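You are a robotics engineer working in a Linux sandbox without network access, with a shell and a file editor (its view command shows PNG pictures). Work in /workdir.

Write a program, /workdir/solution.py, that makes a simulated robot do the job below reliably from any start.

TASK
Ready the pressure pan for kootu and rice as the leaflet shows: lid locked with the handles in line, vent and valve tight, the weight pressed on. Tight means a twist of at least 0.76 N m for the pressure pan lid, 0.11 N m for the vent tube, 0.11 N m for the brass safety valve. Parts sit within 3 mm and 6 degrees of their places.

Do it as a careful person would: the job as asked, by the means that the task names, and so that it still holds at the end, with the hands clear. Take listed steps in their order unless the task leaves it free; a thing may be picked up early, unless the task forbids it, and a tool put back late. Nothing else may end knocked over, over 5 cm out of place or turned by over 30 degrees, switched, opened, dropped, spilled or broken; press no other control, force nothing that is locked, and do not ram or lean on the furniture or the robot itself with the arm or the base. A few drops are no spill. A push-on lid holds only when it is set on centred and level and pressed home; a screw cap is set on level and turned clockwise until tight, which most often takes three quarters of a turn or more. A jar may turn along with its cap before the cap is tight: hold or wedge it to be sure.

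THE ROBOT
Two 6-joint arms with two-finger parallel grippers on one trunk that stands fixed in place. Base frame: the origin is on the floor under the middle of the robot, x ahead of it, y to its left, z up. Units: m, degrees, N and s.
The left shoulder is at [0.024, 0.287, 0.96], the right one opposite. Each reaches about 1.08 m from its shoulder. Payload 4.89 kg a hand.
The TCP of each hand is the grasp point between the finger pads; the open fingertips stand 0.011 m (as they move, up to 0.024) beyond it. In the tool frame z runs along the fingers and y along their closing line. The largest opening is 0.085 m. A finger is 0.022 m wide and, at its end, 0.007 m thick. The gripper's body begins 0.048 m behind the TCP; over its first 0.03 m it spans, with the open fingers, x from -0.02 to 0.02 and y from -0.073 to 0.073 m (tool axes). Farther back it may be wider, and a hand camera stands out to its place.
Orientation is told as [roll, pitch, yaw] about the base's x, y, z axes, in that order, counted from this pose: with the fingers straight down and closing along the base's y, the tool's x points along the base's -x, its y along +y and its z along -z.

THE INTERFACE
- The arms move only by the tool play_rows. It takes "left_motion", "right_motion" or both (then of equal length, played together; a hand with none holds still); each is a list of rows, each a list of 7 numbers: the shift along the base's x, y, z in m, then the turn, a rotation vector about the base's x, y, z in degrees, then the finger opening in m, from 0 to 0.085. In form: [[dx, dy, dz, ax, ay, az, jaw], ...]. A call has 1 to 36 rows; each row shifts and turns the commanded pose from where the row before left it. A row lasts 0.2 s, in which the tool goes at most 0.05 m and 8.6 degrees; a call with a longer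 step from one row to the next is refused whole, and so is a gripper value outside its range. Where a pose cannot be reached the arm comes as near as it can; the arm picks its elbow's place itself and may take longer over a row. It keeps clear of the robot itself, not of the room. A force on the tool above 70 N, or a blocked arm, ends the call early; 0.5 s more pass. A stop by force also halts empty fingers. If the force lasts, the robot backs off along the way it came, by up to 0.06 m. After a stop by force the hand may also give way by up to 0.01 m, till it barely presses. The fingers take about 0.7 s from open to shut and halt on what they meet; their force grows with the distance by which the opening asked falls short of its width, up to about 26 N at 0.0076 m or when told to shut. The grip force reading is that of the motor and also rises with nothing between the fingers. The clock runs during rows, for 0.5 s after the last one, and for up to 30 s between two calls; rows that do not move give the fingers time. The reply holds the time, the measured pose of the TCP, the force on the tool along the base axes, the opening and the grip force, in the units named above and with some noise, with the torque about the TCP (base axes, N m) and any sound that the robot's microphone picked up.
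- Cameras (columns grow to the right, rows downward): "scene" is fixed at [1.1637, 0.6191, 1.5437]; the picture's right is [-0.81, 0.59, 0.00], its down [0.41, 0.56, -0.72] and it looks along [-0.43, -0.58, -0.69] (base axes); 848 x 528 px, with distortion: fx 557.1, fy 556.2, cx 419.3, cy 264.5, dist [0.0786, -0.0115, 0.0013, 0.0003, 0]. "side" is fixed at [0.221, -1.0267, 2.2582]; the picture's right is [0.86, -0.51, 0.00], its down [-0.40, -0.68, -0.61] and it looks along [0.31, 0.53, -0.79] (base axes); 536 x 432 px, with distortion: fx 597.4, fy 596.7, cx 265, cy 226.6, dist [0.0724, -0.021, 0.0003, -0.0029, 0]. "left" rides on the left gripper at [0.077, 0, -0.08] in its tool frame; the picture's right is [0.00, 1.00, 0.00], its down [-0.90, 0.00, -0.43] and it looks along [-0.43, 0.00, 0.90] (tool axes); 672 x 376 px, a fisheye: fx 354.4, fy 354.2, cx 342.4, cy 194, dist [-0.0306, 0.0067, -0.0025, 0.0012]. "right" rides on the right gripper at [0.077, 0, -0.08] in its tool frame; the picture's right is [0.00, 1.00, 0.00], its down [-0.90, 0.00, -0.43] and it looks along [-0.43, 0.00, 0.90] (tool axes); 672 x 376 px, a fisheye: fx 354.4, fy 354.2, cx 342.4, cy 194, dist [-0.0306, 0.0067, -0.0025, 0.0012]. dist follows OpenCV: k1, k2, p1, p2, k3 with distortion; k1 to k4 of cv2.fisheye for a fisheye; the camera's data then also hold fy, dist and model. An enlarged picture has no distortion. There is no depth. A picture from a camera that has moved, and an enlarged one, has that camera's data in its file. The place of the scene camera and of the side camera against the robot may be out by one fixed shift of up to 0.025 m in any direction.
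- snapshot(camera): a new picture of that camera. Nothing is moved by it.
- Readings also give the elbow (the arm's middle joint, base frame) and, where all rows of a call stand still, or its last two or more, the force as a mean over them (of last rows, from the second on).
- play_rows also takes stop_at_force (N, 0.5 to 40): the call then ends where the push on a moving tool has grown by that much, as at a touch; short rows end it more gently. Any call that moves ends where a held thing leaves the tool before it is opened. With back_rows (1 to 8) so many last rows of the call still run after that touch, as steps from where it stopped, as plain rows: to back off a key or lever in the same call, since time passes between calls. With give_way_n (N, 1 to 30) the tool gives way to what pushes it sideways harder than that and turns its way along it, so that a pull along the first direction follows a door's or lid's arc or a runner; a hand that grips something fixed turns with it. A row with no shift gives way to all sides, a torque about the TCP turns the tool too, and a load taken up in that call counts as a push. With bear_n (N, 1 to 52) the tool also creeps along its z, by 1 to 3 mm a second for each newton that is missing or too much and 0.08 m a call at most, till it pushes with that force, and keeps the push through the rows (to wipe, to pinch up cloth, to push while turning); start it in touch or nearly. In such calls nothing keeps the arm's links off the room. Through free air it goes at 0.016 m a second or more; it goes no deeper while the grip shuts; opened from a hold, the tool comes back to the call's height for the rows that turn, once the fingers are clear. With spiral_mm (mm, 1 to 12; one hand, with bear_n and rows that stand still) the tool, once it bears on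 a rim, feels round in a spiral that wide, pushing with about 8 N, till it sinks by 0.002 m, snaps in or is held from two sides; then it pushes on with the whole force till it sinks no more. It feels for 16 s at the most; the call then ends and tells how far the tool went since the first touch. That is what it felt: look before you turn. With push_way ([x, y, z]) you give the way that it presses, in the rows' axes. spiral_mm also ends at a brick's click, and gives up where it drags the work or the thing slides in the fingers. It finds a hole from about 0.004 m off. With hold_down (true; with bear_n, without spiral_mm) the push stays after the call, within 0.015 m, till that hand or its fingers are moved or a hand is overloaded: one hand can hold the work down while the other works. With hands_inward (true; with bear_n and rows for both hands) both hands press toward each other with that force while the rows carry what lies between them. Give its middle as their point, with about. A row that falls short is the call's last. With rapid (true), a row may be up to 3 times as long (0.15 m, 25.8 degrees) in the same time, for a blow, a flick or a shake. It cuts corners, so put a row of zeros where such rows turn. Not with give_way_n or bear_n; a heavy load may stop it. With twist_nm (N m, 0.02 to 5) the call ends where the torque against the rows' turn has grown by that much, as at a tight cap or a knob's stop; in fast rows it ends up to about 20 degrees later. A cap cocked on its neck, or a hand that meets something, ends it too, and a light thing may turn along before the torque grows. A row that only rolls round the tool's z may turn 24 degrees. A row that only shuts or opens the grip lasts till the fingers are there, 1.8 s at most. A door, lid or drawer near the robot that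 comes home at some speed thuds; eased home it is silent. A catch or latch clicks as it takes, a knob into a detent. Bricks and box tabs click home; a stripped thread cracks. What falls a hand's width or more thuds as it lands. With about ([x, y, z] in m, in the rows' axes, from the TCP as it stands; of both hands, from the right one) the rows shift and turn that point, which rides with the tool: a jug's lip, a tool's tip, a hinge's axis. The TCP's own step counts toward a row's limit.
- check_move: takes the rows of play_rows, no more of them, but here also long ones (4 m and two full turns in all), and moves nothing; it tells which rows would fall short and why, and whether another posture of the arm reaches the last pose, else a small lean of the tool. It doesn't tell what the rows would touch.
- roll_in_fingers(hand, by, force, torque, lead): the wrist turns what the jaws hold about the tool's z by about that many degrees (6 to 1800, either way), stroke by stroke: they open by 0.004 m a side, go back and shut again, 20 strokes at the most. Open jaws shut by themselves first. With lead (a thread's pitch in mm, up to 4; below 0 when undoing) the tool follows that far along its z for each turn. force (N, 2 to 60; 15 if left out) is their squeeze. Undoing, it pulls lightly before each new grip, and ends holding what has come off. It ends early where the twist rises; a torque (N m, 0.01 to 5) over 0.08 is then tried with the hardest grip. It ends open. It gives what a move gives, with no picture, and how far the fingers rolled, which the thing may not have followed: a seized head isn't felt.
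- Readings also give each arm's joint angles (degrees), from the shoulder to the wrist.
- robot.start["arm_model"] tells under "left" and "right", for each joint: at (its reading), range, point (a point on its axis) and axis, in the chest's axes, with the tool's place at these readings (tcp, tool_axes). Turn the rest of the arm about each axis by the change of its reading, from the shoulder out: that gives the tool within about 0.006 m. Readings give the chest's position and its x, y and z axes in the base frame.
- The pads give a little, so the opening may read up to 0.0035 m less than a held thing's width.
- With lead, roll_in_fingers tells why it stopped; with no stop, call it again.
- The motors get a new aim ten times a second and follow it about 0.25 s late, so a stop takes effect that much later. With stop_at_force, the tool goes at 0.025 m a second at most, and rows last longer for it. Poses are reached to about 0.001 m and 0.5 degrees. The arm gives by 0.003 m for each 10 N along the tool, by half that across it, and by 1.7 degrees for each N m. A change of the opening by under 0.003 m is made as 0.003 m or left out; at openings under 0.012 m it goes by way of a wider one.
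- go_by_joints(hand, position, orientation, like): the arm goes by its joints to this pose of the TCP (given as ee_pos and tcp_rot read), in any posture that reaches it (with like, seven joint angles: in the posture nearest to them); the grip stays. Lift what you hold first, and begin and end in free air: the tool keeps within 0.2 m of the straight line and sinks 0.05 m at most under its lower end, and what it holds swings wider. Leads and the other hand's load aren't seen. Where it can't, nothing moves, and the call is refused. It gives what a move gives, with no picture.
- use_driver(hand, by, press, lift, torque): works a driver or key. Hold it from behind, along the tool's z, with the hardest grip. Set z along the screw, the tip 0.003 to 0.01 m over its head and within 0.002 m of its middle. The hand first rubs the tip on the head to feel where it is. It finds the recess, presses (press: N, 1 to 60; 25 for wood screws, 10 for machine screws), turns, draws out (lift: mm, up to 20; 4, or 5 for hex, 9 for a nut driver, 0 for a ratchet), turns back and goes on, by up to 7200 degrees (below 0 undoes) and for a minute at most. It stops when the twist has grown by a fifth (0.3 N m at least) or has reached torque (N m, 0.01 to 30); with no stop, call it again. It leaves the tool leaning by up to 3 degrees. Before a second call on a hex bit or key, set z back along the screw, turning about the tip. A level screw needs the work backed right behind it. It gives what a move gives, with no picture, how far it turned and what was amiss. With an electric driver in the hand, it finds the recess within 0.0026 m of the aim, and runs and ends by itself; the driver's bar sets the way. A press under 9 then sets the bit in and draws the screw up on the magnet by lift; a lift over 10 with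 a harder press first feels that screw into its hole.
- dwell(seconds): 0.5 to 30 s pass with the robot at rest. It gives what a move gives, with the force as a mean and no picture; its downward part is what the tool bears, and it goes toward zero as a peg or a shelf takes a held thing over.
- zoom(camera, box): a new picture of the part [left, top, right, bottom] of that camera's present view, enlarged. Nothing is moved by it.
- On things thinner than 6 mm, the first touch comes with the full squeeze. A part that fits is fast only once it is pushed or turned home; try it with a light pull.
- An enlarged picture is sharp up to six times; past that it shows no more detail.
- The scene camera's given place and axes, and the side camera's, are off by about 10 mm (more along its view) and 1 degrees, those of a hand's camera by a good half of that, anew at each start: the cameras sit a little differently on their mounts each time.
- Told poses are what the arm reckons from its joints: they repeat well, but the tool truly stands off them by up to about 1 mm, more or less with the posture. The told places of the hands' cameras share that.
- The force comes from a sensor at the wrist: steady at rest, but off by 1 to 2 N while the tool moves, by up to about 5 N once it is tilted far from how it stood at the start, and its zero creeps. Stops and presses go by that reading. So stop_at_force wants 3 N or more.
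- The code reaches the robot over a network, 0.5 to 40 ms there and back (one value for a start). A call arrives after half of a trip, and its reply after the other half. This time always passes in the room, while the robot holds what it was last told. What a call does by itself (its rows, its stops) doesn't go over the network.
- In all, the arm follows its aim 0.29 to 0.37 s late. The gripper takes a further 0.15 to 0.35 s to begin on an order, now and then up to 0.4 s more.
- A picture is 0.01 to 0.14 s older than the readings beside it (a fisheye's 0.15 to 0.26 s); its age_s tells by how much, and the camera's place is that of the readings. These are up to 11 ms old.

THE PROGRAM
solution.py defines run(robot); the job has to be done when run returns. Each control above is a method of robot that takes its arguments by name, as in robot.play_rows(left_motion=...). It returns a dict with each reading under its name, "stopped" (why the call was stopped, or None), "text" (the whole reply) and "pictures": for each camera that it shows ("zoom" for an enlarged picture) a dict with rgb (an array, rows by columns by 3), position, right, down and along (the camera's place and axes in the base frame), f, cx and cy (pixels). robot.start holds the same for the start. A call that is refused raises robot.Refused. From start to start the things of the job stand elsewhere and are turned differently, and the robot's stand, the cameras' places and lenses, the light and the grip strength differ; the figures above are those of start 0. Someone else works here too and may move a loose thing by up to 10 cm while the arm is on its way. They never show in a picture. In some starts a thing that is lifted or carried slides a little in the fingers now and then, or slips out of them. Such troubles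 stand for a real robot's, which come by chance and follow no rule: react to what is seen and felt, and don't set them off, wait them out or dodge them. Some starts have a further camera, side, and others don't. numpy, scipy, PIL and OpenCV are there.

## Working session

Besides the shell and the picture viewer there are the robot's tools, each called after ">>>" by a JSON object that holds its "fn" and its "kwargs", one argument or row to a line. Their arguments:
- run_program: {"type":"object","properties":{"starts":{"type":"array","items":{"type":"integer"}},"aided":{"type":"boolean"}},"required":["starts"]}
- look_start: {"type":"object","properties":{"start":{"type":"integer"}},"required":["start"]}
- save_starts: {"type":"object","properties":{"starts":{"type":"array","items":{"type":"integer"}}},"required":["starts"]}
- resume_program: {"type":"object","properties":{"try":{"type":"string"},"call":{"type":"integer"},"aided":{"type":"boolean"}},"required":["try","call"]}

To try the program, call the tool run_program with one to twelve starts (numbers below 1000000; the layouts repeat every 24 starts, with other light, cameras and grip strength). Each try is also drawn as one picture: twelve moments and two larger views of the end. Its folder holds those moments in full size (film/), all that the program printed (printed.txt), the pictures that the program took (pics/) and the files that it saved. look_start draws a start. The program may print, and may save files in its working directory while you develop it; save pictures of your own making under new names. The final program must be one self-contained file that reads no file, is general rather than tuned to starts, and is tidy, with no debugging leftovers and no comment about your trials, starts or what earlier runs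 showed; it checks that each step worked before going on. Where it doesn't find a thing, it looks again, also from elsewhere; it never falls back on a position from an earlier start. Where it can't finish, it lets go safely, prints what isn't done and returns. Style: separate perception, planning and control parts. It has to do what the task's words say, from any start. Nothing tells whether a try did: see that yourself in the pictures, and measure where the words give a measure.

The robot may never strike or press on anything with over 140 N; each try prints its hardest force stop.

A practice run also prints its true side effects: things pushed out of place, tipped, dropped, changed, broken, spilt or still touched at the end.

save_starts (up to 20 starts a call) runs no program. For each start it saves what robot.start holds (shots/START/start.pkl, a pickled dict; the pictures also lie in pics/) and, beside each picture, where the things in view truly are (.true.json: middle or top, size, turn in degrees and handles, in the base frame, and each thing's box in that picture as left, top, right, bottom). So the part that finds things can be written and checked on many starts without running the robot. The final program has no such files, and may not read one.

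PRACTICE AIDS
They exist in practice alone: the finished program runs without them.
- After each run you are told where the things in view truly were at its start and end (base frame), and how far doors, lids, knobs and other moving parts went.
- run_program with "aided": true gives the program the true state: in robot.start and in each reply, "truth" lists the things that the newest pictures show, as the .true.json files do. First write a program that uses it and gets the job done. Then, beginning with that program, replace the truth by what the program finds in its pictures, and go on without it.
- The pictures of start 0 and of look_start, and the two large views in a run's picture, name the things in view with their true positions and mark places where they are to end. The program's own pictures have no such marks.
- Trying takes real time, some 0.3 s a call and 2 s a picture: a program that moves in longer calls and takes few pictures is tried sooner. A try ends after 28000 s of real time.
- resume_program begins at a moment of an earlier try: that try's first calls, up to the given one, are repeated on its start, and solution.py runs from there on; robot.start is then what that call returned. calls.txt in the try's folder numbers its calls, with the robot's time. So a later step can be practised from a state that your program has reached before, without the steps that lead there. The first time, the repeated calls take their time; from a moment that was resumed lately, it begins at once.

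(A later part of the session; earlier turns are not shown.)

```bash
cd /workdir && cp tmp/solution_066.py solution.py && cat src/3_perception.py
```

```text
# ======================================================================================
# Perception: shapes are found by their colours and edges, then fitted to the edges
# ======================================================================================

USUAL_TINT = vec(0.055, 0, -0.085)      # of grey under the room's warm light: log of r, g, b over g


def ramp(value, low, high):
    return np.clip((value - low) / (high - low), 0.0, 1.0)


def told_pose(picture):
    axes = np.column_stack([picture["right"], picture["down"], picture["along"]])
    return Pose(picture["position"], Rotation.from_matrix(axes).as_matrix())


def to_pixels(picture, points):
    """Where points given in a hand camera's own axes lie in its picture."""
    flat = points[..., :2] / np.maximum(points[..., 2:], 1e-4)
    if picture.get("model") == "fisheye":
        radius = norm(flat)[..., None] + 1e-9
        angle = np.arctan(radius)
        flat = flat * angle * np.polyval([*picture["dist"][::-1], 1.0], angle ** 2) / radius
    return flat * [picture["f"], picture.get("fy", picture["f"])] + [picture["cx"], picture["cy"]]


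def meets_box(origin, rays, low, high):
    """Which of the stretches from origin to origin + ray pass through a box."""
    rays = np.where(np.abs(rays) < 1e-9, 1e-9, rays)
    a, b = (low - origin) / rays, (high - origin) / rays
    enter, leave = np.minimum(a, b).max(-1), np.maximum(a, b).min(-1)
    return (enter < leave) & (enter < 1) & (leave > 0)


def white_balance(picture, tool, opening):
    """The gains that undo a hand camera's colour cast, from all that looks as grey as its finger pads."""
    rgb = np.log(cv2.GaussianBlur(picture["rgb"].astype(np.float32), (0, 0), 1.5) + 4)
    tint = rgb - rgb[..., 1:2]
    pads = tool @ grid(span(0.008, 0.002), [-opening / 2, opening / 2], np.arange(-0.02, 0.006, 0.002))
    pixels = to_pixels(picture, told_pose(picture).inverse() @ pads)
    column, row = np.clip(pixels, 0, vec(*rgb.shape[1::-1]) - 1).astype(int).T
    unlike = norm(tint - np.median(tint[row, column], 0))
    grey = np.median(tint[unlike <= max(0.13, np.percentile(unlike, 20))], 0)
    return np.exp(USUAL_TINT - grey).astype(np.float32)


class View:
    """A picture from a hand camera, with the camera's corrected pose and what blocks its sight."""

    DIRECTIONS = 8

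    def __init__(self, picture, correction, tool, opening, gains=1):
        self.picture, self.tool, self.opening, self.gains = picture, tool, opening, gains
        self.camera = told_pose(picture) @ correction
        self.size = vec(*picture["rgb"].shape[1::-1])
        self.blocked = np.zeros(picture["rgb"].shape[:2], np.uint8)

    def project(self, points):
        return to_pixels(self.picture, (points - self.camera.p) @ self.camera.R)

    def pixel_size(self, point):
        return norm(point - self.camera.p) / self.picture["f"]

    def block(self, shape, pose):
        """Leave out of later fits the part of the picture that a thing covers."""
        rims = np.vstack([circlet(shape.radius + 0.0007, z, 24) for z in (0, shape.height)])
        pixels = np.clip(self.project(pose @ rims), -5000, 5000).astype(np.int32)
        cv2.fillConvexPoly(self.blocked, cv2.convexHull(pixels), 1)

    def inside(self, pixels):
        return ((pixels > 3) & (pixels < self.size - 4)).all(-1)

    def nearest(self, image, pixels):
        index = np.clip(np.rint(pixels), 0, self.size - 1).astype(int)
        return image[index[..., 1], index[..., 0]]

    def shows(self, points):
        """Which points lie in the picture and are hidden neither by the hand nor by its load."""
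        pixels = self.project(points)
        seen = self.inside(pixels) & (self.nearest(self.blocked, pixels) == 0)
        eye = self.tool.inverse() @ self.camera.p
        rays = (points - self.camera.p) @ self.tool.R
        tip, half = fingertip(self.opening), self.opening / 2
        for side in (vec(1, 1, 1), vec(1, -1, 1)):
            for low, high in (((-0.0118, half - 0.0005, -0.05), (0.0118, half + 0.014, tip + 0.001)),
                              ((-0.02, half, -0.05), (0.02, half + 0.032, tip - 0.037)),
                              ((-0.02, min(half, 0.006), -0.1), (0.02, 0.075, tip - 0.052)),
                              ((-0.02, 0, -0.1), (0.02, 0.075, -0.042))):
                seen &= ~meets_box(eye, rays, side * low, side * high)
        return seen

    @cached_property
    def colours(self):
        """For each colour, how surely each pixel has it."""
        rgb = cv2.GaussianBlur(self.picture["rgb"].astype(np.float32), (0, 0), 1.0) * self.gains
        r, g, b = np.moveaxis(rgb, -1, 0)
        redness, yellowness = (r - g) / (r + g + 12), (g - b) / (g + b + 12)
        plain = ramp(redness, -0.17, -0.07)
        grey = plain * ramp(redness, 0.17, 0.10) * ramp(yellowness, 0.22, 0.13)
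        brightness = rgb.max(-1)
        around = cv2.blur(brightness, (int(0.16 * self.picture["f"]),) * 2)
        return {"plain": plain, "grey": grey, "teal": (1 - plain) * ramp(yellowness, 0.3, 0.15),
                "black": grey * ramp(brightness, 115, 75), "spot": ramp(brightness / (around + 1), 0.75, 0.55),
                "steel": grey * ramp(brightness, 55, 90), "red": ramp(redness, 0.17, 0.30),
                "brass": ramp(yellowness, 0.12, 0.28) * ramp(redness, -0.02, 0.03)
                * ramp(redness, 0.28, 0.2),
                "green": ramp(yellowness, 0.1, 0.2) * ramp(redness, 0.06, 0.02),
                "wood": ramp(redness, 0.04, 0.07) * ramp(yellowness, 0.10, 0.15)}

    def colour_match(self, patches, places, rotation):
        """How well a shape's coloured points match the picture at each of many places."""
        match = np.ones(len(places))
        for colour, points in patches:
            pixels = self.project(places[:, None] + points @ rotation.T)
            value = self.nearest(self.colours[colour.split()[-1]], pixels)
            value = 1 - value if colour.startswith("not") else value
            known = self.inside(pixels)
            if len(places) < 200:
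                known = self.shows(places[:, None] + points @ rotation.T)
            match *= ((value * known).sum(1) + 0.3) / (known.sum(1) + 0.6)
        return match

    def brightness(self, points):
        return np.median(self.nearest(self.picture["rgb"], self.project(points)).max(-1))

    @cached_property
    def gradients(self):
        """The colour gradient's tensor at each pixel, and the strength of a faint true edge."""
        rgb = cv2.GaussianBlur(self.picture["rgb"].astype(np.float32), (0, 0), 0.9)
        gx, gy = (cv2.Scharr(rgb, cv2.CV_32F, *order) / 32 for order in ((1, 0), (0, 1)))
        tensor = np.dstack([(gx * gx).sum(-1), (gx * gy).sum(-1), (gy * gy).sum(-1)])
        grain = np.sqrt(np.percentile(tensor[::4, ::4, 0] + tensor[::4, ::4, 2], 30))
        return tensor, 2.0 + 1.5 * grain

    def across(self, tensor, nx, ny):
        """The strength of an edge with that normal, in faint edges."""
        xx, xy, yy = tensor[..., 0], tensor[..., 1], tensor[..., 2]
        normal = xx * nx * nx + 2 * xy * nx * ny + yy * ny * ny
        return np.sqrt(np.maximum(normal - 3 * (xx + yy - normal), 0)) / self.gradients[1]

    @cached_property
    def edge_maps(self):
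        angles = np.arange(self.DIRECTIONS, dtype=np.float32) * np.pi / self.DIRECTIONS
        strengths = [self.across(self.gradients[0], np.cos(a), np.sin(a)) for a in angles]
        return np.dstack([s / (s + 2) for s in strengths]).astype(np.float32)

    def normals(self, points, tangents):
        along = unit(self.project(points + 1e-4 * tangents) - self.project(points))
        return along[..., ::-1] * [1, -1]

    def edge_match(self, maps, points, tangents):
        """The mean edge strength under each row of points."""
        pixels, normals = self.project(points), self.normals(points, tangents)
        angle = np.arctan2(normals[..., 1], normals[..., 0])
        direction = np.rint(angle * self.DIRECTIONS / np.pi).astype(int) % self.DIRECTIONS
        index = np.clip(np.rint(pixels), 0, self.size - 1).astype(int)
        strengths = maps[index[..., 1], index[..., 0], direction] * self.inside(pixels)
        return strengths.sum(-1) / max(1, strengths.shape[-1])

    def soft_edge_maps(self, blur):
        return cv2.GaussianBlur(self.edge_maps, (0, 0), max(0.6, blur))

    def outline(self, shape, pose):
        """The shape's edge points that this picture shows, and their tangents."""
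        points, tangents = shape.samples(pose.inverse() @ self.camera.p)
        points, tangents = pose @ points, tangents @ pose.R.T
        seen = self.shows(points)
        return points[seen], tangents[seen], seen.mean()

    def edge_offsets(self, points, tangents, reach):
        """For each point: its normal, the way to the edge near it (pixels), that edge's strength."""
        normals = self.normals(points, tangents)
        steps = span(2.5 * reach + 1, 0.5)
        probe = (self.project(points)[:, None] + steps[:, None] * normals[:, None]).astype(np.float32)
        tensor = cv2.remap(self.gradients[0], probe[..., 0], probe[..., 1], cv2.INTER_LINEAR)
        strength = self.across(tensor, normals[:, :1], normals[:, 1:])
        before, here, after = strength[:, :-4], strength[:, 2:-2], strength[:, 4:]
        peak = (here >= strength[:, 1:-3]) & (here >= strength[:, 3:-1])
        merit = peak * here / (here + 3) * np.exp(-0.5 * (steps[2:-2] / reach) ** 2)
        best = np.arange(len(points)), merit.argmax(1)
        bend = np.minimum(before[best] - 2 * here[best] + after[best], -1e-3)
        fine = np.clip(0.5 * (before[best] - after[best]) / bend, -0.6, 0.6)
        return normals, steps[2:-2][best[1]] + fine, here[best] * peak[best]


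class Fit:
    """A shape's pose as fitted, with the share of its edges and colours that the pictures bear out."""

    def __init__(self, shape, pose, views):
        self.shape, self.pose, hits, shown = shape, pose, [np.zeros(1)], []
        for view in views:
            points, tangents, share = view.outline(shape, pose)
            shown.append(share)
            if len(points):
                slack = 0.9 + 0.00012 / view.pixel_size(pose.p)
                _, offsets, strength = view.edge_offsets(points, tangents, slack)
                hits.append((np.abs(offsets) < slack) * ramp(strength, 0.5, 1.3))
        self.edges = np.concatenate(hits).mean() * ramp(max(shown), 0.1, 0.3)
        self.colours = max(view.colour_match(shape.colours + shape.marks, pose.p[None], pose.R)[0]
                           for view in views)
        self.merit = self.edges * np.sqrt(self.colours)
        self.good = self.edges > 0.38
        self.sure = self.edges * ramp(max(shown), 0.2, 0.5) > 0.44 and self.colours > 0.3

    def has_own_colour(self, view):
        """This tells a fitting on the lid from its bare seat, whose rings are much the same."""
        return view.colour_match(self.shape.colours[:1], self.pose.p[None], self.pose.R)[0] > 0.5


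def best_first(fits):
    return sorted(fits, key=lambda fit: -fit.merit)


# How far a fit may stray from its guess: shifts along x, y, z and turns about them
RESTING = (0.01, 0.01, 0.0003, 0.1, 0.1, 10)
UPRIGHT = (0.01, 0.01, 0.003, 0.2, 0.2, 10)
LOOSE = (0.01, 0.01, 0.006, 6, 6, 10)
ASKEW = (0.02, 0.02, 0.012, 1, 1, 10)         # while the camera's place on its mount is not known


def refine(views, shape, pose, freedom=RESTING, first_reach=3.0, frame=None):
    """Move a shape from a near guess onto the edges in the views."""
    frame = frame or Pose(pose @ shape.pivot)
    spread = vec(*freedom[:5], freedom[5] if shape.period else 0.01)
    guess, pivot, state = frame.inverse() @ pose, frame.p, np.zeros(6)
    for reach in np.geomspace(first_reach, 1.0, 7):
        stiffness, pull = np.diag(spread ** -2), -state / spread ** 2
        for view in views:
            points, tangents, _ = view.outline(shape, pose)
            if len(points) < 8:
                continue
            normals, offsets, strength = view.edge_offsets(points, tangents, reach)
            pixels = view.project(points)
            slope = np.stack([((view.project(points + 1e-5 * axis) - pixels) * normals).sum(1) / 1e-5
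                              for axis in frame.R.T], 1)
            levers = frame.inverse() @ points - state[:3]
            jacobian = np.hstack([slope, np.radians(np.cross(levers, slope))])
            noise = 0.3 + 0.00005 / view.pixel_size(pivot)
            weight = strength ** 2 / (strength ** 2 + 1) / (1 + (offsets / (0.7 * reach)) ** 2) ** 2
            weight *= min(1.0, 30 / len(points)) / noise ** 2
            stiffness += jacobian.T @ (jacobian * weight[:, None])
            pull += jacobian.T @ (weight * offsets)
        state = state + np.linalg.solve(stiffness, pull)
        pose = frame @ Pose(state[:3], turn(state[3:])) @ guess
    return Fit(shape, pose, views)


def best_apart(places, scores, distance, count):
    """The indices of the best scores whose places lie apart."""
    scores, chosen = scores.copy(), []
    while len(chosen) < count and scores.max() > 0:
        chosen.append(scores.argmax())
        scores[norm(places - places[chosen[-1]]) < distance] = 0
    return chosen


def locate(view, shape, guess, within=0.008, yaw_within=0.0, freedom=RESTING, heights=(0.0,), lean=0.0):
    """Find a shape near a guessed pose; with lean, also propped up on one side by up to that angle."""
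    pixel = view.pixel_size(guess @ shape.pivot)
    step = max(1.5 * pixel, within / (8 if lean else 12))
    maps = view.soft_edge_maps(0.45 * step / pixel)
    shifts = grid(span(within, step), span(within, step), heights)
    yaw_step = min(8.0, np.degrees(1.5 * step / shape.radius))
    turns = grid(span(lean, 4), span(lean, 4), span(min(yaw_within, shape.period / 2), yaw_step))
    poses, tried, scores = [], [], []
    for angles in turns[norm(turns[:, :2]) <= 1.15 * lean]:
        pose = (guess @ level_pose([0, 0, 0], angles[2])).turned(turn(angles * [1, 1, 0]), guess @ shape.pivot)
        pose = pose.raised(shape.radius * np.radians(norm(angles[:2])))
        points, tangents, _ = view.outline(shape, pose)
        if len(points) < 8:
            continue
        every = len(points) // 110 + 1
        edges = view.edge_match(maps, points[::every] + shifts[:, None], tangents[::every])
        colours = view.colour_match(shape.colours + shape.marks, pose.p + shifts, pose.R)
        poses.append(pose)
        tried.append(np.c_[shifts, np.tile(angles * [step / 3, step / 3, step / yaw_step], (len(shifts), 1))])
        scores.append(edges * (0.15 + colours))
    if not poses:
        return Fit(shape, guess, [view])
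    tried = np.vstack(tried)
    starts = best_apart(tried, np.concatenate(scores), 2.5 * step, 2 + len(heights) + int(lean))
    return max((refine([view], shape, poses[k // len(shifts)].shifted(tried[k, :3]), freedom,
                       max(2.5, step / pixel)) for k in starts), key=lambda fit: fit.merit)


def toppled_pose(view, form, guess, heights):
    """Find a toppled fitting near a guess. Its rough outline is much alike after a quarter turn."""
    rough = locate(view, form, guess, 0.018, 180).pose.at_height(guess.p[2])
    return max((locate(view, form, rough @ level_pose([0, 0, 0], angle), 0.005, 6, RESTING, heights)
                for angle in range(0, form.period or 1, 90)), key=lambda fit: fit.merit)


def resting_pose(view, shape, guess):
    """Find a loose thing near a guess: at that height or a step lower; level, toppled or leaning."""
    heights = np.unique(np.minimum(vec(shape.rest_z, TRAY_Z, TABLE_Z) - shape.rest_z, 0))
    level = locate(view, shape, guess, 0.018, 30 if shape.small else 6, RESTING, heights)
    if level.edges > 0.6 or shape is PAN:
        return level
    if shape.small:
        toppled = [toppled_pose(view, form, guess, heights) for form in TOPPLED.get(shape, ())]
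        return max([level] + [fit for fit in toppled if fit.edges > 0.55], key=lambda fit: fit.merit)
    leaning = locate(view, shape, guess.raised(heights[0]), 0.016, 6, LOOSE, (0.0, 0.004), lean=8)
    leaning = locate(view, shape, leaning.pose, 0.002, 180 if shape is TRIVET else 3, LOOSE)
    return leaning if leaning.edges > level.edges + 0.12 else level


def leaning_pose(views, shape, pose):
    """Fit a thing seen from two sides; it is taken to lean only where that fits clearly better."""
    pivot = pose @ shape.pivot
    reach = 0.003 / views[0].pixel_size(pivot)
    level = refine(views, shape, pose, UPRIGHT, reach / 2)
    leaning = max((refine(views, shape, pose.turned(turn(lean), pivot), LOOSE, reach)
                   for lean in circlet(6, 0)), key=lambda fit: fit.edges)
    return (leaning if leaning.edges > level.edges + 0.08 else level).pose


def held_pose(view, shape, guess, pinch, sag):
    """Find a held thing. It may sag by some degrees, and may have slid or swung between the pads."""
    pixel = view.pixel_size(pinch.p)
    maps, reach = view.soft_edge_maps(0.0004 / pixel), max(2.5, 0.0006 / pixel)

    def best_fit(swings, slides, freedom, count):
        tried, scores, shifts = [guess], [np.full(1, 1e-6)], slides @ pinch.R.T
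        for angles in grid(span(sag, 1.5), swings, [0]):
            pose = guess.turned(turn(pinch.R @ angles), pinch.p)
            points, tangents, _ = view.outline(shape, pose)
            if len(points) >= 8:
                every = len(points) // 110 + 1
                scores.append(view.edge_match(maps, points[::every] + shifts[:, None], tangents[::every]))
                tried += [pose.shifted(shift) for shift in shifts]
        places = np.array([np.r_[pose.p, 0.02 * pose.R[:, 2]] for pose in tried])
        return max((refine([view], shape, tried[k], freedom, reach, pinch)
                    for k in best_apart(places, np.concatenate(scores), 0.0015, count)),
                   key=lambda fit: fit.edges - 8 * norm(fit.pose.p - guess.p))

    give, play = 0.05 + sag / 3, 0.0001 if shape.small else 0.001
    kept = best_fit([0], grid(span(0.001, 0.0005), [0], span(play, 0.001)),
                    (0.0007, 0.0005, play, give, give, give), 3)
    if kept.edges > 0.7:
        return kept
    slid = best_fit(span(24, 6 if shape.height + shape.radius < 0.03 else 2),
                    grid(span(0.008, 0.0008), [0], np.arange(-0.004, 0.013, 0.0016)),
                    (0.0015, 0.0005, 0.002, give, 2, give), 5)
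    return slid if slid.edges > kept.edges + 0.2 else kept


def candidates(view, shape, z, count=3):
    """The likeliest level poses of a shape that rests at height z anywhere in a wide view."""
    step = 0.0025 if shape.small else 0.004
    ahead = view.camera.R[:, 2]
    middle = view.camera.p + ahead * (z - view.camera.p[2]) / min(ahead[2], -0.3)
    places = grid(middle[0] + span(0.27, step), middle[1] + span(0.36, step), [z])
    places = places[view.shows(places + shape.pivot)]
    if not len(places):
        return []
    colours = view.colour_match(shape.colours, places, np.eye(3))
    likely = np.argsort(-colours)[:600 if shape.small else 9000]
    places, scores = places[likely], colours[likely]
    if not shape.small:
        points, tangents = shape.samples(UP, round_only=True)
        maps = view.soft_edge_maps(0.45 * step / view.pixel_size(middle))
        scores = scores * view.edge_match(maps, places[:, None] + points[::3], tangents[::3])
    return best_first(locate(view, shape, Pose(places[k]), step, 180, UPRIGHT)
                      for k in best_apart(places, scores, min(0.03, 1.5 * shape.radius), count))


def turned_by_marks(view, shape, pose):
    """The pose, turned about its axis to where the view shows the shape's marks, if it does."""
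    options = [pose @ level_pose([0, 0, 0], angle) for angle in range(0, 360, 2)]
    points = np.vstack([points for _, points in shape.marks])
    match = np.array([view.colour_match(shape.marks, one.p[None], one.R)[0] * view.shows(one @ points).mean()
                      for one in options])
    return options[sum(np.roll(match, k) for k in (-1, 0, 1)).argmax()] if match.max() > 0.6 else pose


def turned_by_edges(view, shape, pose, within):
    """The pose, turned about its axis to where the shape's edges match the view best."""
    maps = view.soft_edge_maps(0.0006 / view.pixel_size(pose.p))
    return max((pose @ level_pose([0, 0, 0], angle) for angle in span(within, 0.5)),
               key=lambda one: view.edge_match(maps, *view.outline(shape, one)[:2]))


def calibrate(sightings, shape):
    """The camera's true pose against its told one, from views of one resting thing.

    Gives the correction, the thing's pose and the misfit of the worst view (m).
    """
    matches = []
    for view, fit in sightings:
        points, tangents, _ = view.outline(shape, fit.pose)
        normals, offsets, strength = view.edge_offsets(points, tangents, 1.2)
        sure = (strength > 1) & (np.abs(offsets) < 2)
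        pixels = view.project(points) + normals * offsets[:, None]
        matches.append((view, told_pose(view.picture), fit.pose.inverse() @ points[sure],
                        pixels[sure], normals[sure] * view.pixel_size(fit.pose.p)))
    first = sightings[0][1].pose

    def unpack(x):
        return (Pose(x[:3], turn(x[3:6])),
                level_pose(first.at_height(shape.rest_z).p + x[6:9], first.yaw + x[9]))

    def misfits(x):
        correction, pose = unpack(x)
        return [((to_pixels(view.picture, (told @ correction).inverse() @ (pose @ points)) - pixels)
                 * normals).sum(1) for view, told, points, pixels, normals in matches]

    spread = vec(*[0.006] * 3, *[0.7] * 3, 0.02, 0.02, 0.0005, 3 if shape.period else 0.01)
    solved = least_squares(lambda x: np.concatenate(
        [m / (1e-4 * np.sqrt(len(m) / 6)) for m in misfits(x * spread)] + [x]), np.zeros(10))
    worst = max(np.sqrt(np.mean(m ** 2)) for m in misfits(solved.x * spread))
    return (*unpack(solved.x * spread), worst)


def table_map(view, places):
    """For places at the table's height: whether the view shows them, shows wood, shows a tray."""
    pixels, seen = view.project(places), view.shows(places)
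    return (seen, seen & (view.nearest(view.colours["wood"], pixels) > 0.5),
            seen & (view.nearest(view.colours["teal"], pixels) > 0.5))
```

```bash
cd /workdir && cat src/1_geometry.py; cat build.py; cat dev/hook.py; ls tmp/keep | tail -20
```

```text
"""Ready the pressure pan as its leaflet shows.

The trivet, the rice pan, the cabbage pan and the cover go in; the lid is set on and turned home;
then come the red washer, the vent tube, the black washer, the safety valve and the weight.

Parts of this file: geometry, the shapes of the things, perception, planning, control, the job.
Units: m, degrees, N, s.
"""
from collections import Counter
from contextlib import suppress
from functools import cached_property

import cv2
import numpy as np
from scipy.optimize import least_squares
from scipy.spatial.transform import Rotation


class Trouble(Exception):
    """A step did not come out as it should."""


class OutOfReach(Trouble):
    """An arm fell short of where it was sent."""

    def __init__(self, side):
        super().__init__(f"the {side} hand cannot reach there")


class Slip(Trouble):
    """A held thing has left the fingers at that pose."""

    def __init__(self, shape, pose):
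        super().__init__(f"the {shape.name} slipped out of the fingers")
        self.shape, self.pose = shape, pose


# ======================================================================================
# Geometry
# ======================================================================================

UP = np.array([0.0, 0.0, 1.0])
FINGERS_DOWN = np.diag([-1.0, 1.0, -1.0])


def vec(*values):
    return np.array(values, float)


def norm(v):
    return np.linalg.norm(v, axis=-1)


def unit(v):
    return v / (np.linalg.norm(v, axis=-1, keepdims=True) + 1e-12)


def turn(rotation_vector):
    return Rotation.from_rotvec(rotation_vector, degrees=True).as_matrix()


def turn_vector(matrix):
    return Rotation.from_matrix(matrix).as_rotvec(degrees=True)


def turn_z(angle):
    return turn([0, 0, angle])


def wrap(angle, period=360.0):
    return (angle + period / 2) % period - period / 2


def swing(direction):
    """The rotation vector of the least turn that takes UP to a direction."""
    axis = np.cross(UP, direction)
    return unit(axis) * np.degrees(np.arctan2(norm(axis), direction[2]))


class Pose:
    """A place p and axes R (as columns)."""

    def __init__(self, p, R=None):
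        self.p = np.array(p, float)
        self.R = np.eye(3) if R is None else R

    def __matmul__(self, other):
        if isinstance(other, Pose):
            return Pose(self.p + self.R @ other.p, self.R @ other.R)
        return self.p + np.asarray(other, float) @ self.R.T

    def inverse(self):
        return Pose(-self.R.T @ self.p, self.R.T)

    def shifted(self, shift):
        return Pose(self.p + shift, self.R)

    def raised(self, height):
        return self.shifted(UP * height)

    def at_height(self, z):
        return self.raised(z - self.p[2])

    def turned(self, matrix, about):
        return Pose(about + matrix @ (self.p - about), matrix @ self.R)

    @property
    def yaw(self):
        level = turn(-swing(self.R[:, 2])) @ self.R
        return np.degrees(np.arctan2(level[1, 0], level[0, 0]))

    @property
    def tilt(self):
        return norm(swing(self.R[:, 2]))


def level_pose(p, yaw=0.0):
    return Pose(p, turn_z(yaw))


def hand_pose(p, yaw=0.0, slant=0.0):
    """A tool pose with the fingers down, then slanted forward and turned about the vertical."""
    return Pose(p, turn_z(yaw) @ turn([0, -slant, 0]) @ FINGERS_DOWN)


def apart(a, b):
    """The level distance between two poses."""
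    return norm((a.p - b.p)[:2])


def fingertip(opening):
    """How far the fingertips stand beyond the TCP; they swing on links of 57.5 mm."""
    return np.sqrt(0.0575 ** 2 - (opening / 2 - 0.0057) ** 2) - 0.0334


def grid(*axes):
    return np.stack(np.meshgrid(*axes, indexing="ij"), -1).reshape(-1, len(axes))


def span(half, step):
    count = int(round(half / step))
    return np.arange(-count, count + 1) * step


#!/usr/bin/env python3
"""build.py [final] [stop=N] [tries=N] [resume=RUN:STEP]"""
import sys,glob,pickle,base64
o=dict(a.split('=') if '=' in a else (a,1) for a in sys.argv[1:])
s=''.join(open(f).read().rstrip('\n')+'\n\n\n' for f in sorted(glob.glob('/workdir/src/*.py'))).rstrip('\n')+'\n'
if 'final' not in o:
    res=None
    if 'resume' in o:
        r,k=o['resume'].split(':'); a,_,b=r.partition('.'); d=sorted(glob.glob(f'/workdir/runs/{int(a):03d}_start{b or "*"}'))[0]
        c,st=pickle.load(open(d+'/dev.pkl','rb'))['states'][int(k)]; res=(int(o.get('from',k)),base64.b64encode(pickle.dumps(st)).decode(),c); print('resume',d.split('/')[-1],'call',c)
    s+=f"\nSPIED=[n for n in ('locate','refine','candidates','held_pose','resting_pose') if n in globals()]; STOP={o.get('stop',99)}; TRIES={o.get('tries',0)}; RESUME={res!r}\n"+open('/workdir/dev/hook.py').read()
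    if 'inject' in o: s+=open('/workdir/dev/%s.py'%('inject' if o['inject']==1 else o['inject'])).read()
open('/workdir/solution.py','w').write(s); compile(s,'s','exec')


# ---------------------------------------------------------------- DEV HOOK
import pickle, time, sys, base64, traceback
np.set_printoptions(precision=1, suppress=True, linewidth=220)
NAMES = {'pressure pan': PAN, 'lifting trivet': TRIVET, 'rice pan': RICE, 'cabbage pan': CABBAGE, 'flat pan cover': COVER,
         'pressure pan lid': LID, 'red washer': RED_WASHER, 'black washer': BLACK_WASHER, 'vent tube': VENT,
         'brass safety valve': VALVE, 'small whistle weight': WEIGHT}
SHAPES = {k: v for k, v in list(globals().items()) if isinstance(v, Shape)}
KEY = {v: k for k, v in SHAPES.items()}
class D:
    calls = 0; pics = 0; truth = {}; fits = []; depth = 0; states = {}; lines = []; clock = 0; events = []
def log(*a):
    D.lines.append(f'[{D.calls} {D.clock:.0f}s] ' + ' '.join(str(x) for x in a))
def true_pose(shape):
    t = D.truth.get(shape)
    if not t: return None
    z = t['foot_top_z'][0] if t.get('tilt', 0) < 1 else t['centre'][2] - shape.height / 2
    return level_pose(vec(*t['centre'][:2], z) - turn_z(t['yaw']) @ vec({PAN: .0666, LID: .0645}.get(shape, 0), 0, 0), t['yaw'])
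class Spy:
    def __init__(s, robot):
        s.robot = robot; s.start = robot.start; s.Refused = robot.Refused; s.note(robot.start)
    def note(s, r):
        D.clock = r.get('clock', D.clock); out = []
        for t in r.get('truth') or []:
            sh = NAMES.get(t['name'])
            if sh:
                o = D.truth.get(sh); D.truth[sh] = t
                if o and (o['centre'] != t['centre'] or o['yaw'] != t['yaw'] or o.get('tilt') != t.get('tilt')):
                    out.append(f"{KEY[sh]}{true_pose(sh).p * 1000} y{t['yaw']:.0f} t{t.get('tilt')}")
        return ' '.join(out)
    def __getattr__(s, name):
        def f(**k):
            r = getattr(s.robot, name)(**k); D.calls += 1; moved = s.note(r)
            if name in ('zoom', 'snapshot'):
                D.pics += 1
                for key, p in r['pictures'].items(): p['file'] = '%03d_%s' % (D.pics, key)
                if moved: log('   ', moved)
                return r
            h = k.get('hand') or ('left' if 'left_motion' in k else 'right')
            if h + '_ee_pos' not in r: return r
            ex = {a[:40]: str(v)[:150] for a, v in r.items() if not a.startswith(('stopped in', 'left_', 'right_', 'chest', 'text', 'clock', 'truth', 'pictures', 'arm_model', 'left joints', 'right joints')) and v is not None}
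            if 'as was asked' in ex.get('stopped', ''): ex['stopped'] = 'touch'
            fr = sys._getframe(); st = []
            while fr:
                st.append(fr.f_code.co_name); fr = fr.f_back
            st = [x for x in st if x not in ('f', 'call', 'play', 'rest', 'feel')][:2]
            opts = {a: v for a, v in k.items() if 'motion' not in a and a not in ('about', 'hand')}
            log(h[0].upper(), '<'.join(st), opts or '', np.array(r[h + '_ee_pos']) * 1000, np.array(r[h + '_tcp_rot']), 'w%.1f' % (r[h + '_grip_width'] * 1000),
                'F', np.array(r.get(h + '_mean force', r[h + '_force'])), 'T', r[h + '_wrist_torque'], ex or '', '=>' if moved else '', moved)
            return r
        return f
def spy_fit(fn, kind):
    def g(views, shape, guess, *a, **k):
        D.depth += 1; t0 = time.time()
        try: fit = fn(views, shape, guess, *a, **k)
        finally: D.depth -= 1
        if D.depth == 0:
            vs = views if isinstance(views, list) else [views]
            for f in (fit[:2] if isinstance(fit, list) else [fit]):
                t = true_pose(shape)
                g0 = guess if isinstance(guess, Pose) else f.pose
                D.fits.append(dict(kind=kind, shape=KEY[shape], guess=(g0.p, g0.R), args=[x for x in a if not isinstance(x, Pose)], pose=(f.pose.p, f.pose.R), truth=t and (t.p, t.R), e=f.edges, c=f.colours,
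                                   who=sys._getframe(1).f_code.co_name,
                                   views=[dict(pic={q: w for q, w in v.picture.items() if q != 'rgb'}, camera=(v.camera.p, v.camera.R), tool=(v.tool.p, v.tool.R), opening=v.opening, gains=v.gains,
                                               blocked=np.packbits(v.blocked)) for v in vs]))
                log(f'   #{len(D.fits) - 1} {kind} {KEY[shape]}', vs[-1].picture.get('file'), f.pose.p * 1000, 'y%.1f t%.1f e%.2f c%.2f' % (f.pose.yaw, f.pose.tilt, f.edges, f.colours),
                    'dg', (f.pose.p - g0.p) * 1000, ('err %s %.1f' % ((f.pose.p - t.p) * 1000, wrap(f.pose.yaw - t.yaw, shape.period or 1e-9))) if t else '', '%.1fs' % (time.time() - t0))
        return fit
    return g
for _n in SPIED:
    globals()[_n] = spy_fit(globals()[_n], _n)
_lp = leaning_pose
def leaning_pose(v, s, p):
    D.depth += 1; r = _lp(v, s, p); D.depth -= 1; log('   LEAN', KEY[s], r.p * 1000, swing(r.R[:, 2])); return r
_cal = calibrate
def calibrate(*a):
    r = _cal(*a); log('   CAL', r[0].p * 1000, np.round(turn_vector(r[0].R), 2).tolist(), r[1].p * 1000, 'misfit %.2f' % (r[2] * 1000)); return r
def freeze(x):
    if isinstance(x, Shape): return ('S', KEY[x])
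    if isinstance(x, Pose): return ('P', x.p, x.R)
    if isinstance(x, Counter): return ('C', [(freeze(k), v) for k, v in x.items()])
    if isinstance(x, dict): return ('D', [(freeze(k), freeze(v)) for k, v in x.items()])
    if isinstance(x, set): return ('T', [freeze(v) for v in x])
    return ('V', x)
def thaw(x):
    return {'S': lambda: SHAPES[x[1]], 'P': lambda: Pose(x[1], x[2]), 'D': lambda: {thaw(k): thaw(v) for k, v in x[1]},
            'C': lambda: Counter({thaw(k): v for k, v in x[1]}), 'T': lambda: {thaw(v) for v in x[1]}, 'V': lambda: x[1]}[x[0]]()
_attempt, _steps, _run, _print = Job.attempt, Job.steps, run, print
def print(*a):
    log('!!!', *a); D.events.append(f'{D.step}@{D.calls}: ' + ' '.join(map(str, a))[:110])
class Enough(Exception): pass
def attempt(self, *a, **k):
    D.step += 1
    D.states[D.step] = (D.calls, [{k: freeze(v) for k, v in vars(o).items() if k not in ('robot', 'left', 'right', 'lens', 'mount')} for o in (self, self.left, self.right)])
    if D.step >= STOP: raise Enough()
    log('==== STEP', D.step, _steps(self)[D.step][0]); return _attempt(self, *a, **({'tries': TRIES} if TRIES else {}))
def steps(self):
    D.step = -1
    if RESUME:
        for o, st in zip((self, self.left, self.right), pickle.loads(base64.b64decode(RESUME[1]))):
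            vars(o).update({k: thaw(v) for k, v in st.items()})
        D.step = RESUME[0] - 1
        self.left.read(self.robot.start); self.right.read(self.robot.start)
        return _steps(self)[RESUME[0]:]
    return _steps(self)
Job.attempt, Job.steps = attempt, steps
def run(robot):
    t0 = time.time()
    if RESUME: D.calls = RESUME[2]
    try: _run(Spy(robot))
    except Enough: pass
    except Exception: log(traceback.format_exc()); D.events.append(traceback.format_exc()[-700:])
    open('log.txt', 'w').write('\n'.join(D.lines) + '\n'); pickle.dump(dict(fits=D.fits, states=D.states), open('dev.pkl', 'wb'))
    _print('\n'.join(D.events[-8:]), f'| calls {D.calls} pics {D.pics} {time.time() - t0:.0f}s')
046_start426
047_start426
049_start430
050_start504
050_start506
050_start512
057_start506
064_start526
064_start528
064_start535
066_start541
066_start542
valve_down
```

```bash
cd /workdir && ls dev; ls tmp/keep/066_start541 | head; ls tmp/keep/066_start541/pics 2>/dev/null| tail -60 | tr '\n' ' '; cat runs/066_start541/printed.txt; cat runs/066_start542/printed.txt; cat dev/inject.py; cat mont.py; cat dev/ed.py
```

```text
base.py
cal1.py
cal2.py
calL.npy
calR.npy
drop.py
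ed.py
exp.py
held.py
hook.py
inj2.py
inj3.py
inj4.py
inject.py
lid512.py
margins.py
moved.py
off.py
peek.py
pull506.py
redo.py
refit.py
retry2.py
rz.py
slid.py
slides.py
st.py
st2.py
st3.py
st4.py
st5.py
st6.py
t1.py
tab.py
truth_now.py
valve506.py
vw.py
x1.py
x2.py
x3.py
x4.py
x5.py
x6.py
x7.py
x8.py
x9.py
x_depth.py
000_left.json
000_left.png
000_right.json
000_right.png
000_scene.json
000_scene.png
000_side.json
000_side.png
003_right.json
003_right.png
Trouble: the lid slipped out of the fingers.
Trouble: the lid was not found.
Trouble: the lid was not found.
Trouble: the lid was not found.
Trouble: the lid was not found.
Trouble: the lid was not found.
Trouble: the lid was not found.
Stopped, since the lid was not found. Not done: the lid set on; the lid locked; the red washer on its stud; the vent tube tight; the black washer on its stud; the safety valve tight; the weight pressed on.
Trouble: the lid slipped out of the fingers.
Trouble: the lid was not found.
Trouble: the lid was not found.
Trouble: the lid was not found.
Trouble: the lid was not found.
Trouble: the lid was not found.
Trouble: the lid was not found.
Stopped, since the lid was not found. Not done: the lid set on; the lid locked; the red washer on its stud; the vent tube tight; the black washer on its stud; the safety valve tight; the weight pressed on.

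# ---------------------------------------------------------------- DEV: own misplacements, to try the corrections
_pick, _lock = Job.pick, Job.lock_lid
class I: done = set()
def pick(self, h, shape):
    k = int(self.known[PAN].p[0] > .8)
    shift = {LID: [(0, .07), (0.03, 0)], RED_WASHER: [(.03, 0), (-.005, .034)], BLACK_WASHER: [(.03, 0), (.028, .02)]}.get(shape)
    if shift and shape not in I.done:
        I.done.add(shape); _pick(self, h, shape)
        h.go(h.pose.shifted([*shift[k], 0]))
        h.lower_to(h.pose.p[2] - (0.015 if shape.small else 0.026), 4, 0.002); s = Slip(shape, h.pose @ h.load); h.open(GRIPS[shape].opening)
        raise s
    _pick(self, h, shape)
def lock_lid(self):
    if 'l' not in I.done:
        I.done.add('l'); self.turn_lid(38)
    _lock(self)
Job.pick, Job.lock_lid = pick, lock_lid
import sys, cv2, numpy as np
def mont(files, cols, w, out, labels=None):
    ims=[]
    for i,f in enumerate(files):
        im=cv2.imread(f) if isinstance(f,str) else f
        im=cv2.resize(im,(w,int(im.shape[0]*w/im.shape[1])),interpolation=cv2.INTER_AREA if im.shape[1]>w else cv2.INTER_CUBIC)
        if labels: cv2.putText(im,str(labels[i]),(4,16),0,0.55,(0,0,255),2)
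        ims.append(im)
    h=max(i.shape[0] for i in ims)
    rows=(len(ims)+cols-1)//cols
    M=np.zeros((rows*h,cols*w,3),np.uint8)
    for i,im in enumerate(ims):
        M[(i//cols)*h:(i//cols)*h+im.shape[0],(i%cols)*w:(i%cols+1)*w]=im
    cv2.imwrite(out,M)
if __name__=='__main__':
    mont(sys.argv[4:],int(sys.argv[2]),int(sys.argv[3]),sys.argv[1],[f.split('/')[-1] for f in sys.argv[4:]])
def sub(p,a,b,new):
    s=open(p).read(); i=s.index(a); j=s.index(b,i+1) if b else len(s); open(p,'w').write(s[:i]+new+s[j:])
def rep(p,a,b):
    s=open(p).read(); assert a in s,a; open(p,'w').write(s.replace(a,b))
G,S,P,PL,C,T=['/workdir/src/'+x+'.py' for x in ('1_geometry','2_shapes','3_perception','4_planning','5_control','6_task')]
H='/workdir/dev/hook.py'
```

```bash
cd /workdir && ls tmp/keep/066_start541/*.png | xargs -n1 basename | awk -F_ '$1>158 && $1<200' | tr '\n' ' '; echo; ls tmp/keep/066_start542/*.png | xargs -n1 basename | awk -F_ '$1>140 && $1<200' | tr '\n' ' '; cat dev/drop.py; cat dev/redo.py; cat shots/0/pics/000_scene.true.json 2>/dev/null | head -c 1500
```

```text
162_left.png 164_zoom.png 166_zoom.png 168_zoom.png 171_zoom.png 173_zoom.png 175_zoom.png 177_zoom.png 179_zoom.png 182_right.png 184_zoom.png 186_right.png 190_zoom.png 193_zoom.png 195_zoom.png 197_left.png 
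143_left.png 145_zoom.png 148_zoom.png 150_zoom.png 152_zoom.png 154_zoom.png 157_zoom.png 159_zoom.png 161_zoom.png 163_right.png 165_zoom.png 168_right.png 172_zoom.png 175_left.png 177_left.png 179_left.png 181_zoom.png 184_zoom.png 186_zoom.png 188_left.png 197_zoom.png 199_left.png 
# ---------------------------------------------------------------- DEV: own drops of the fittings
def screw_on(self, nut, stud):
    h = self.left
    for shape, slant, shift in ((VENT, 12, (0, 0)), (VALVE, 25, (0.02, 0)), (WEIGHT, 10, (0.01, 0))):
        self.pick(h, shape)
        h.go(hand_pose(h.pose.p + [*shift, 0.12], upright(h.pose).yaw, slant)); h.open(0.05); h.rest(10)
    self.move(h, hand_pose((0.66, self.taken[VALVE].p[1], 1.02)), 0.085); h.look()
    for shape in (VENT, VALVE, WEIGHT):
        t = D.truth[shape]; _print(shape.name, t['centre'], t['yaw'], t.get('tilt'), self.taken[shape].p * 1000)
        p = vec(*t['centre'])
        if p[2] > 0.7:
            self.move_near(h, viewing_pose(p, 0.165, ahead=5)); h.look(p, 0.045)
    raise Enough()
Job.screw_on = screw_on
"""rebuild views of a final-build run from its pics"""
import sys; sys.path.insert(0,'/workdir/dev')
from off import *
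class Redo:
    def __init__(s,run,side):
        s.d=rundir(run)+'/pics/'; s.corr=Pose([0,0,0])
        s.mount=Pose([0.077,0,-0.08],Rotation.from_matrix(np.column_stack([[0,1,0],[-.9026,0,-.4305],[-.4305,0,.9026]])).as_matrix())
        p=s.pic('000_'+side); s.gains=white_balance(p,told_pose(p)@s.mount.inverse(),0.085)
    def pic(s,n):
        f=glob.glob(s.d+n+'*.png')[0]; p=json.load(open(f[:-3]+'json')); p['rgb']=cv2.imread(f)[:,:,::-1].copy(); return p
    def view(s,n,opening=0.085):
        p=s.pic(n); return View(p,s.corr,told_pose(p)@s.mount.inverse(),opening,s.gains)
    def cal(s,names,shape,pose):
        S=[]
        for n in names:
            v=s.view(n); f=locate(v,shape,pose,0.028,0,ASKEW,span(0.007,0.007))
            if f.sure: S.append((v,f)); s.corr,pose,m=calibrate(S,shape); print(n,s.corr.p*1000,turn_vector(s.corr.R),pose.p*1000,m*1000)
{"time_s": 0.0, "things": [{"name": "pressure pan", "centre": [0.854, -0.048, 0.796], "size": [0.327, 0.189, 0.112], "yaw": -177.0, "tilt": 0, "foot_top_z": [0.74, 0.852], "box": [234, 213, 403, 347]}, {"name": "lifting trivet", "centre": [0.768, -0.277, 0.794], "size": [0.158, 0.158, 0.1], "yaw": -92.0, "tilt": 0, "foot_top_z": [0.744, 0.844], "box": [276, 157, 350, 235]}, {"name": "rice pan", "centre": [0.753, -0.475, 0.766], "size": [0.132, 0.132, 0.044], "yaw": -92.0, "tilt": 0, "foot_top_z": [0.744, 0.788], "box": [246, 138, 306, 184]}, {"name": "cabbage pan", "centre": [0.94, -0.3, 0.766], "size": [0.132, 0.132, 0.044], "yaw": -92.0, "tilt": 0, "foot_top_z": [0.744, 0.788], "box": [194, 202, 266, 259]}, {"name": "flat pan cover", "centre": [0.926, -0.48, 0.755], "size": [0.134, 0.134, 0.023], "yaw": -92.0, "tilt": 0, "foot_top_z": [0.744, 0.767], "box": [174, 173, 237, 211]}, {"name": "red washer", "centre":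 [0.739, 0.417, 0.754], "size": [0.022, 0.022, 0.002], "yaw": -91.0, "tilt": 0, "foot_top_z": [0.753, 0.755], "box": [551, 434, 566, 448]}, {"name": "black washer", "centre": [0.737, 0.277, 0.754], "size": [0.026, 0.026, 0.002], "yaw": -91.0, "tilt": 0, "foot_top_z": [0.753, 0.755], "box": [487, 368, 503, 383]}, {"name": "pressure pan lid", "centre": [0.897, 0.275, 0.769], "size": [0.331, 0.202, 0.05], "yaw": -91.0, "tilt": 0, "foot_top_z": [0.744, 0.794], "box": [352, 348, 514, 531]}, {"name": "vent tube", "centre": [0.738, 0.347, 0.765], "size": [0.019, 0.02, 0.042
```

```bash
cd /workdir && ls tmp/keep/066_start541/*.png | xargs -n1 basename | awk -F_ '$1>196 && $1<225' | tr '\n' ' '; a=tmp/keep/066_start541; b=tmp/keep/066_start542; f1=$(ls $a/*.png | awk -F/ '{split($NF,x,"_"); if (x[1]>197) print}' | head -3); python3 mont.py tmp/a.png 3 520 $f1 $b/197_zoom.png $b/199_left.png $b/188_left.png
```

```text
197_left.png 206_zoom.png 208_left.png 210_left.png 213_zoom.png 215_left.png 217_left.png 219_left.png 222_left.png 224_left.png 
```

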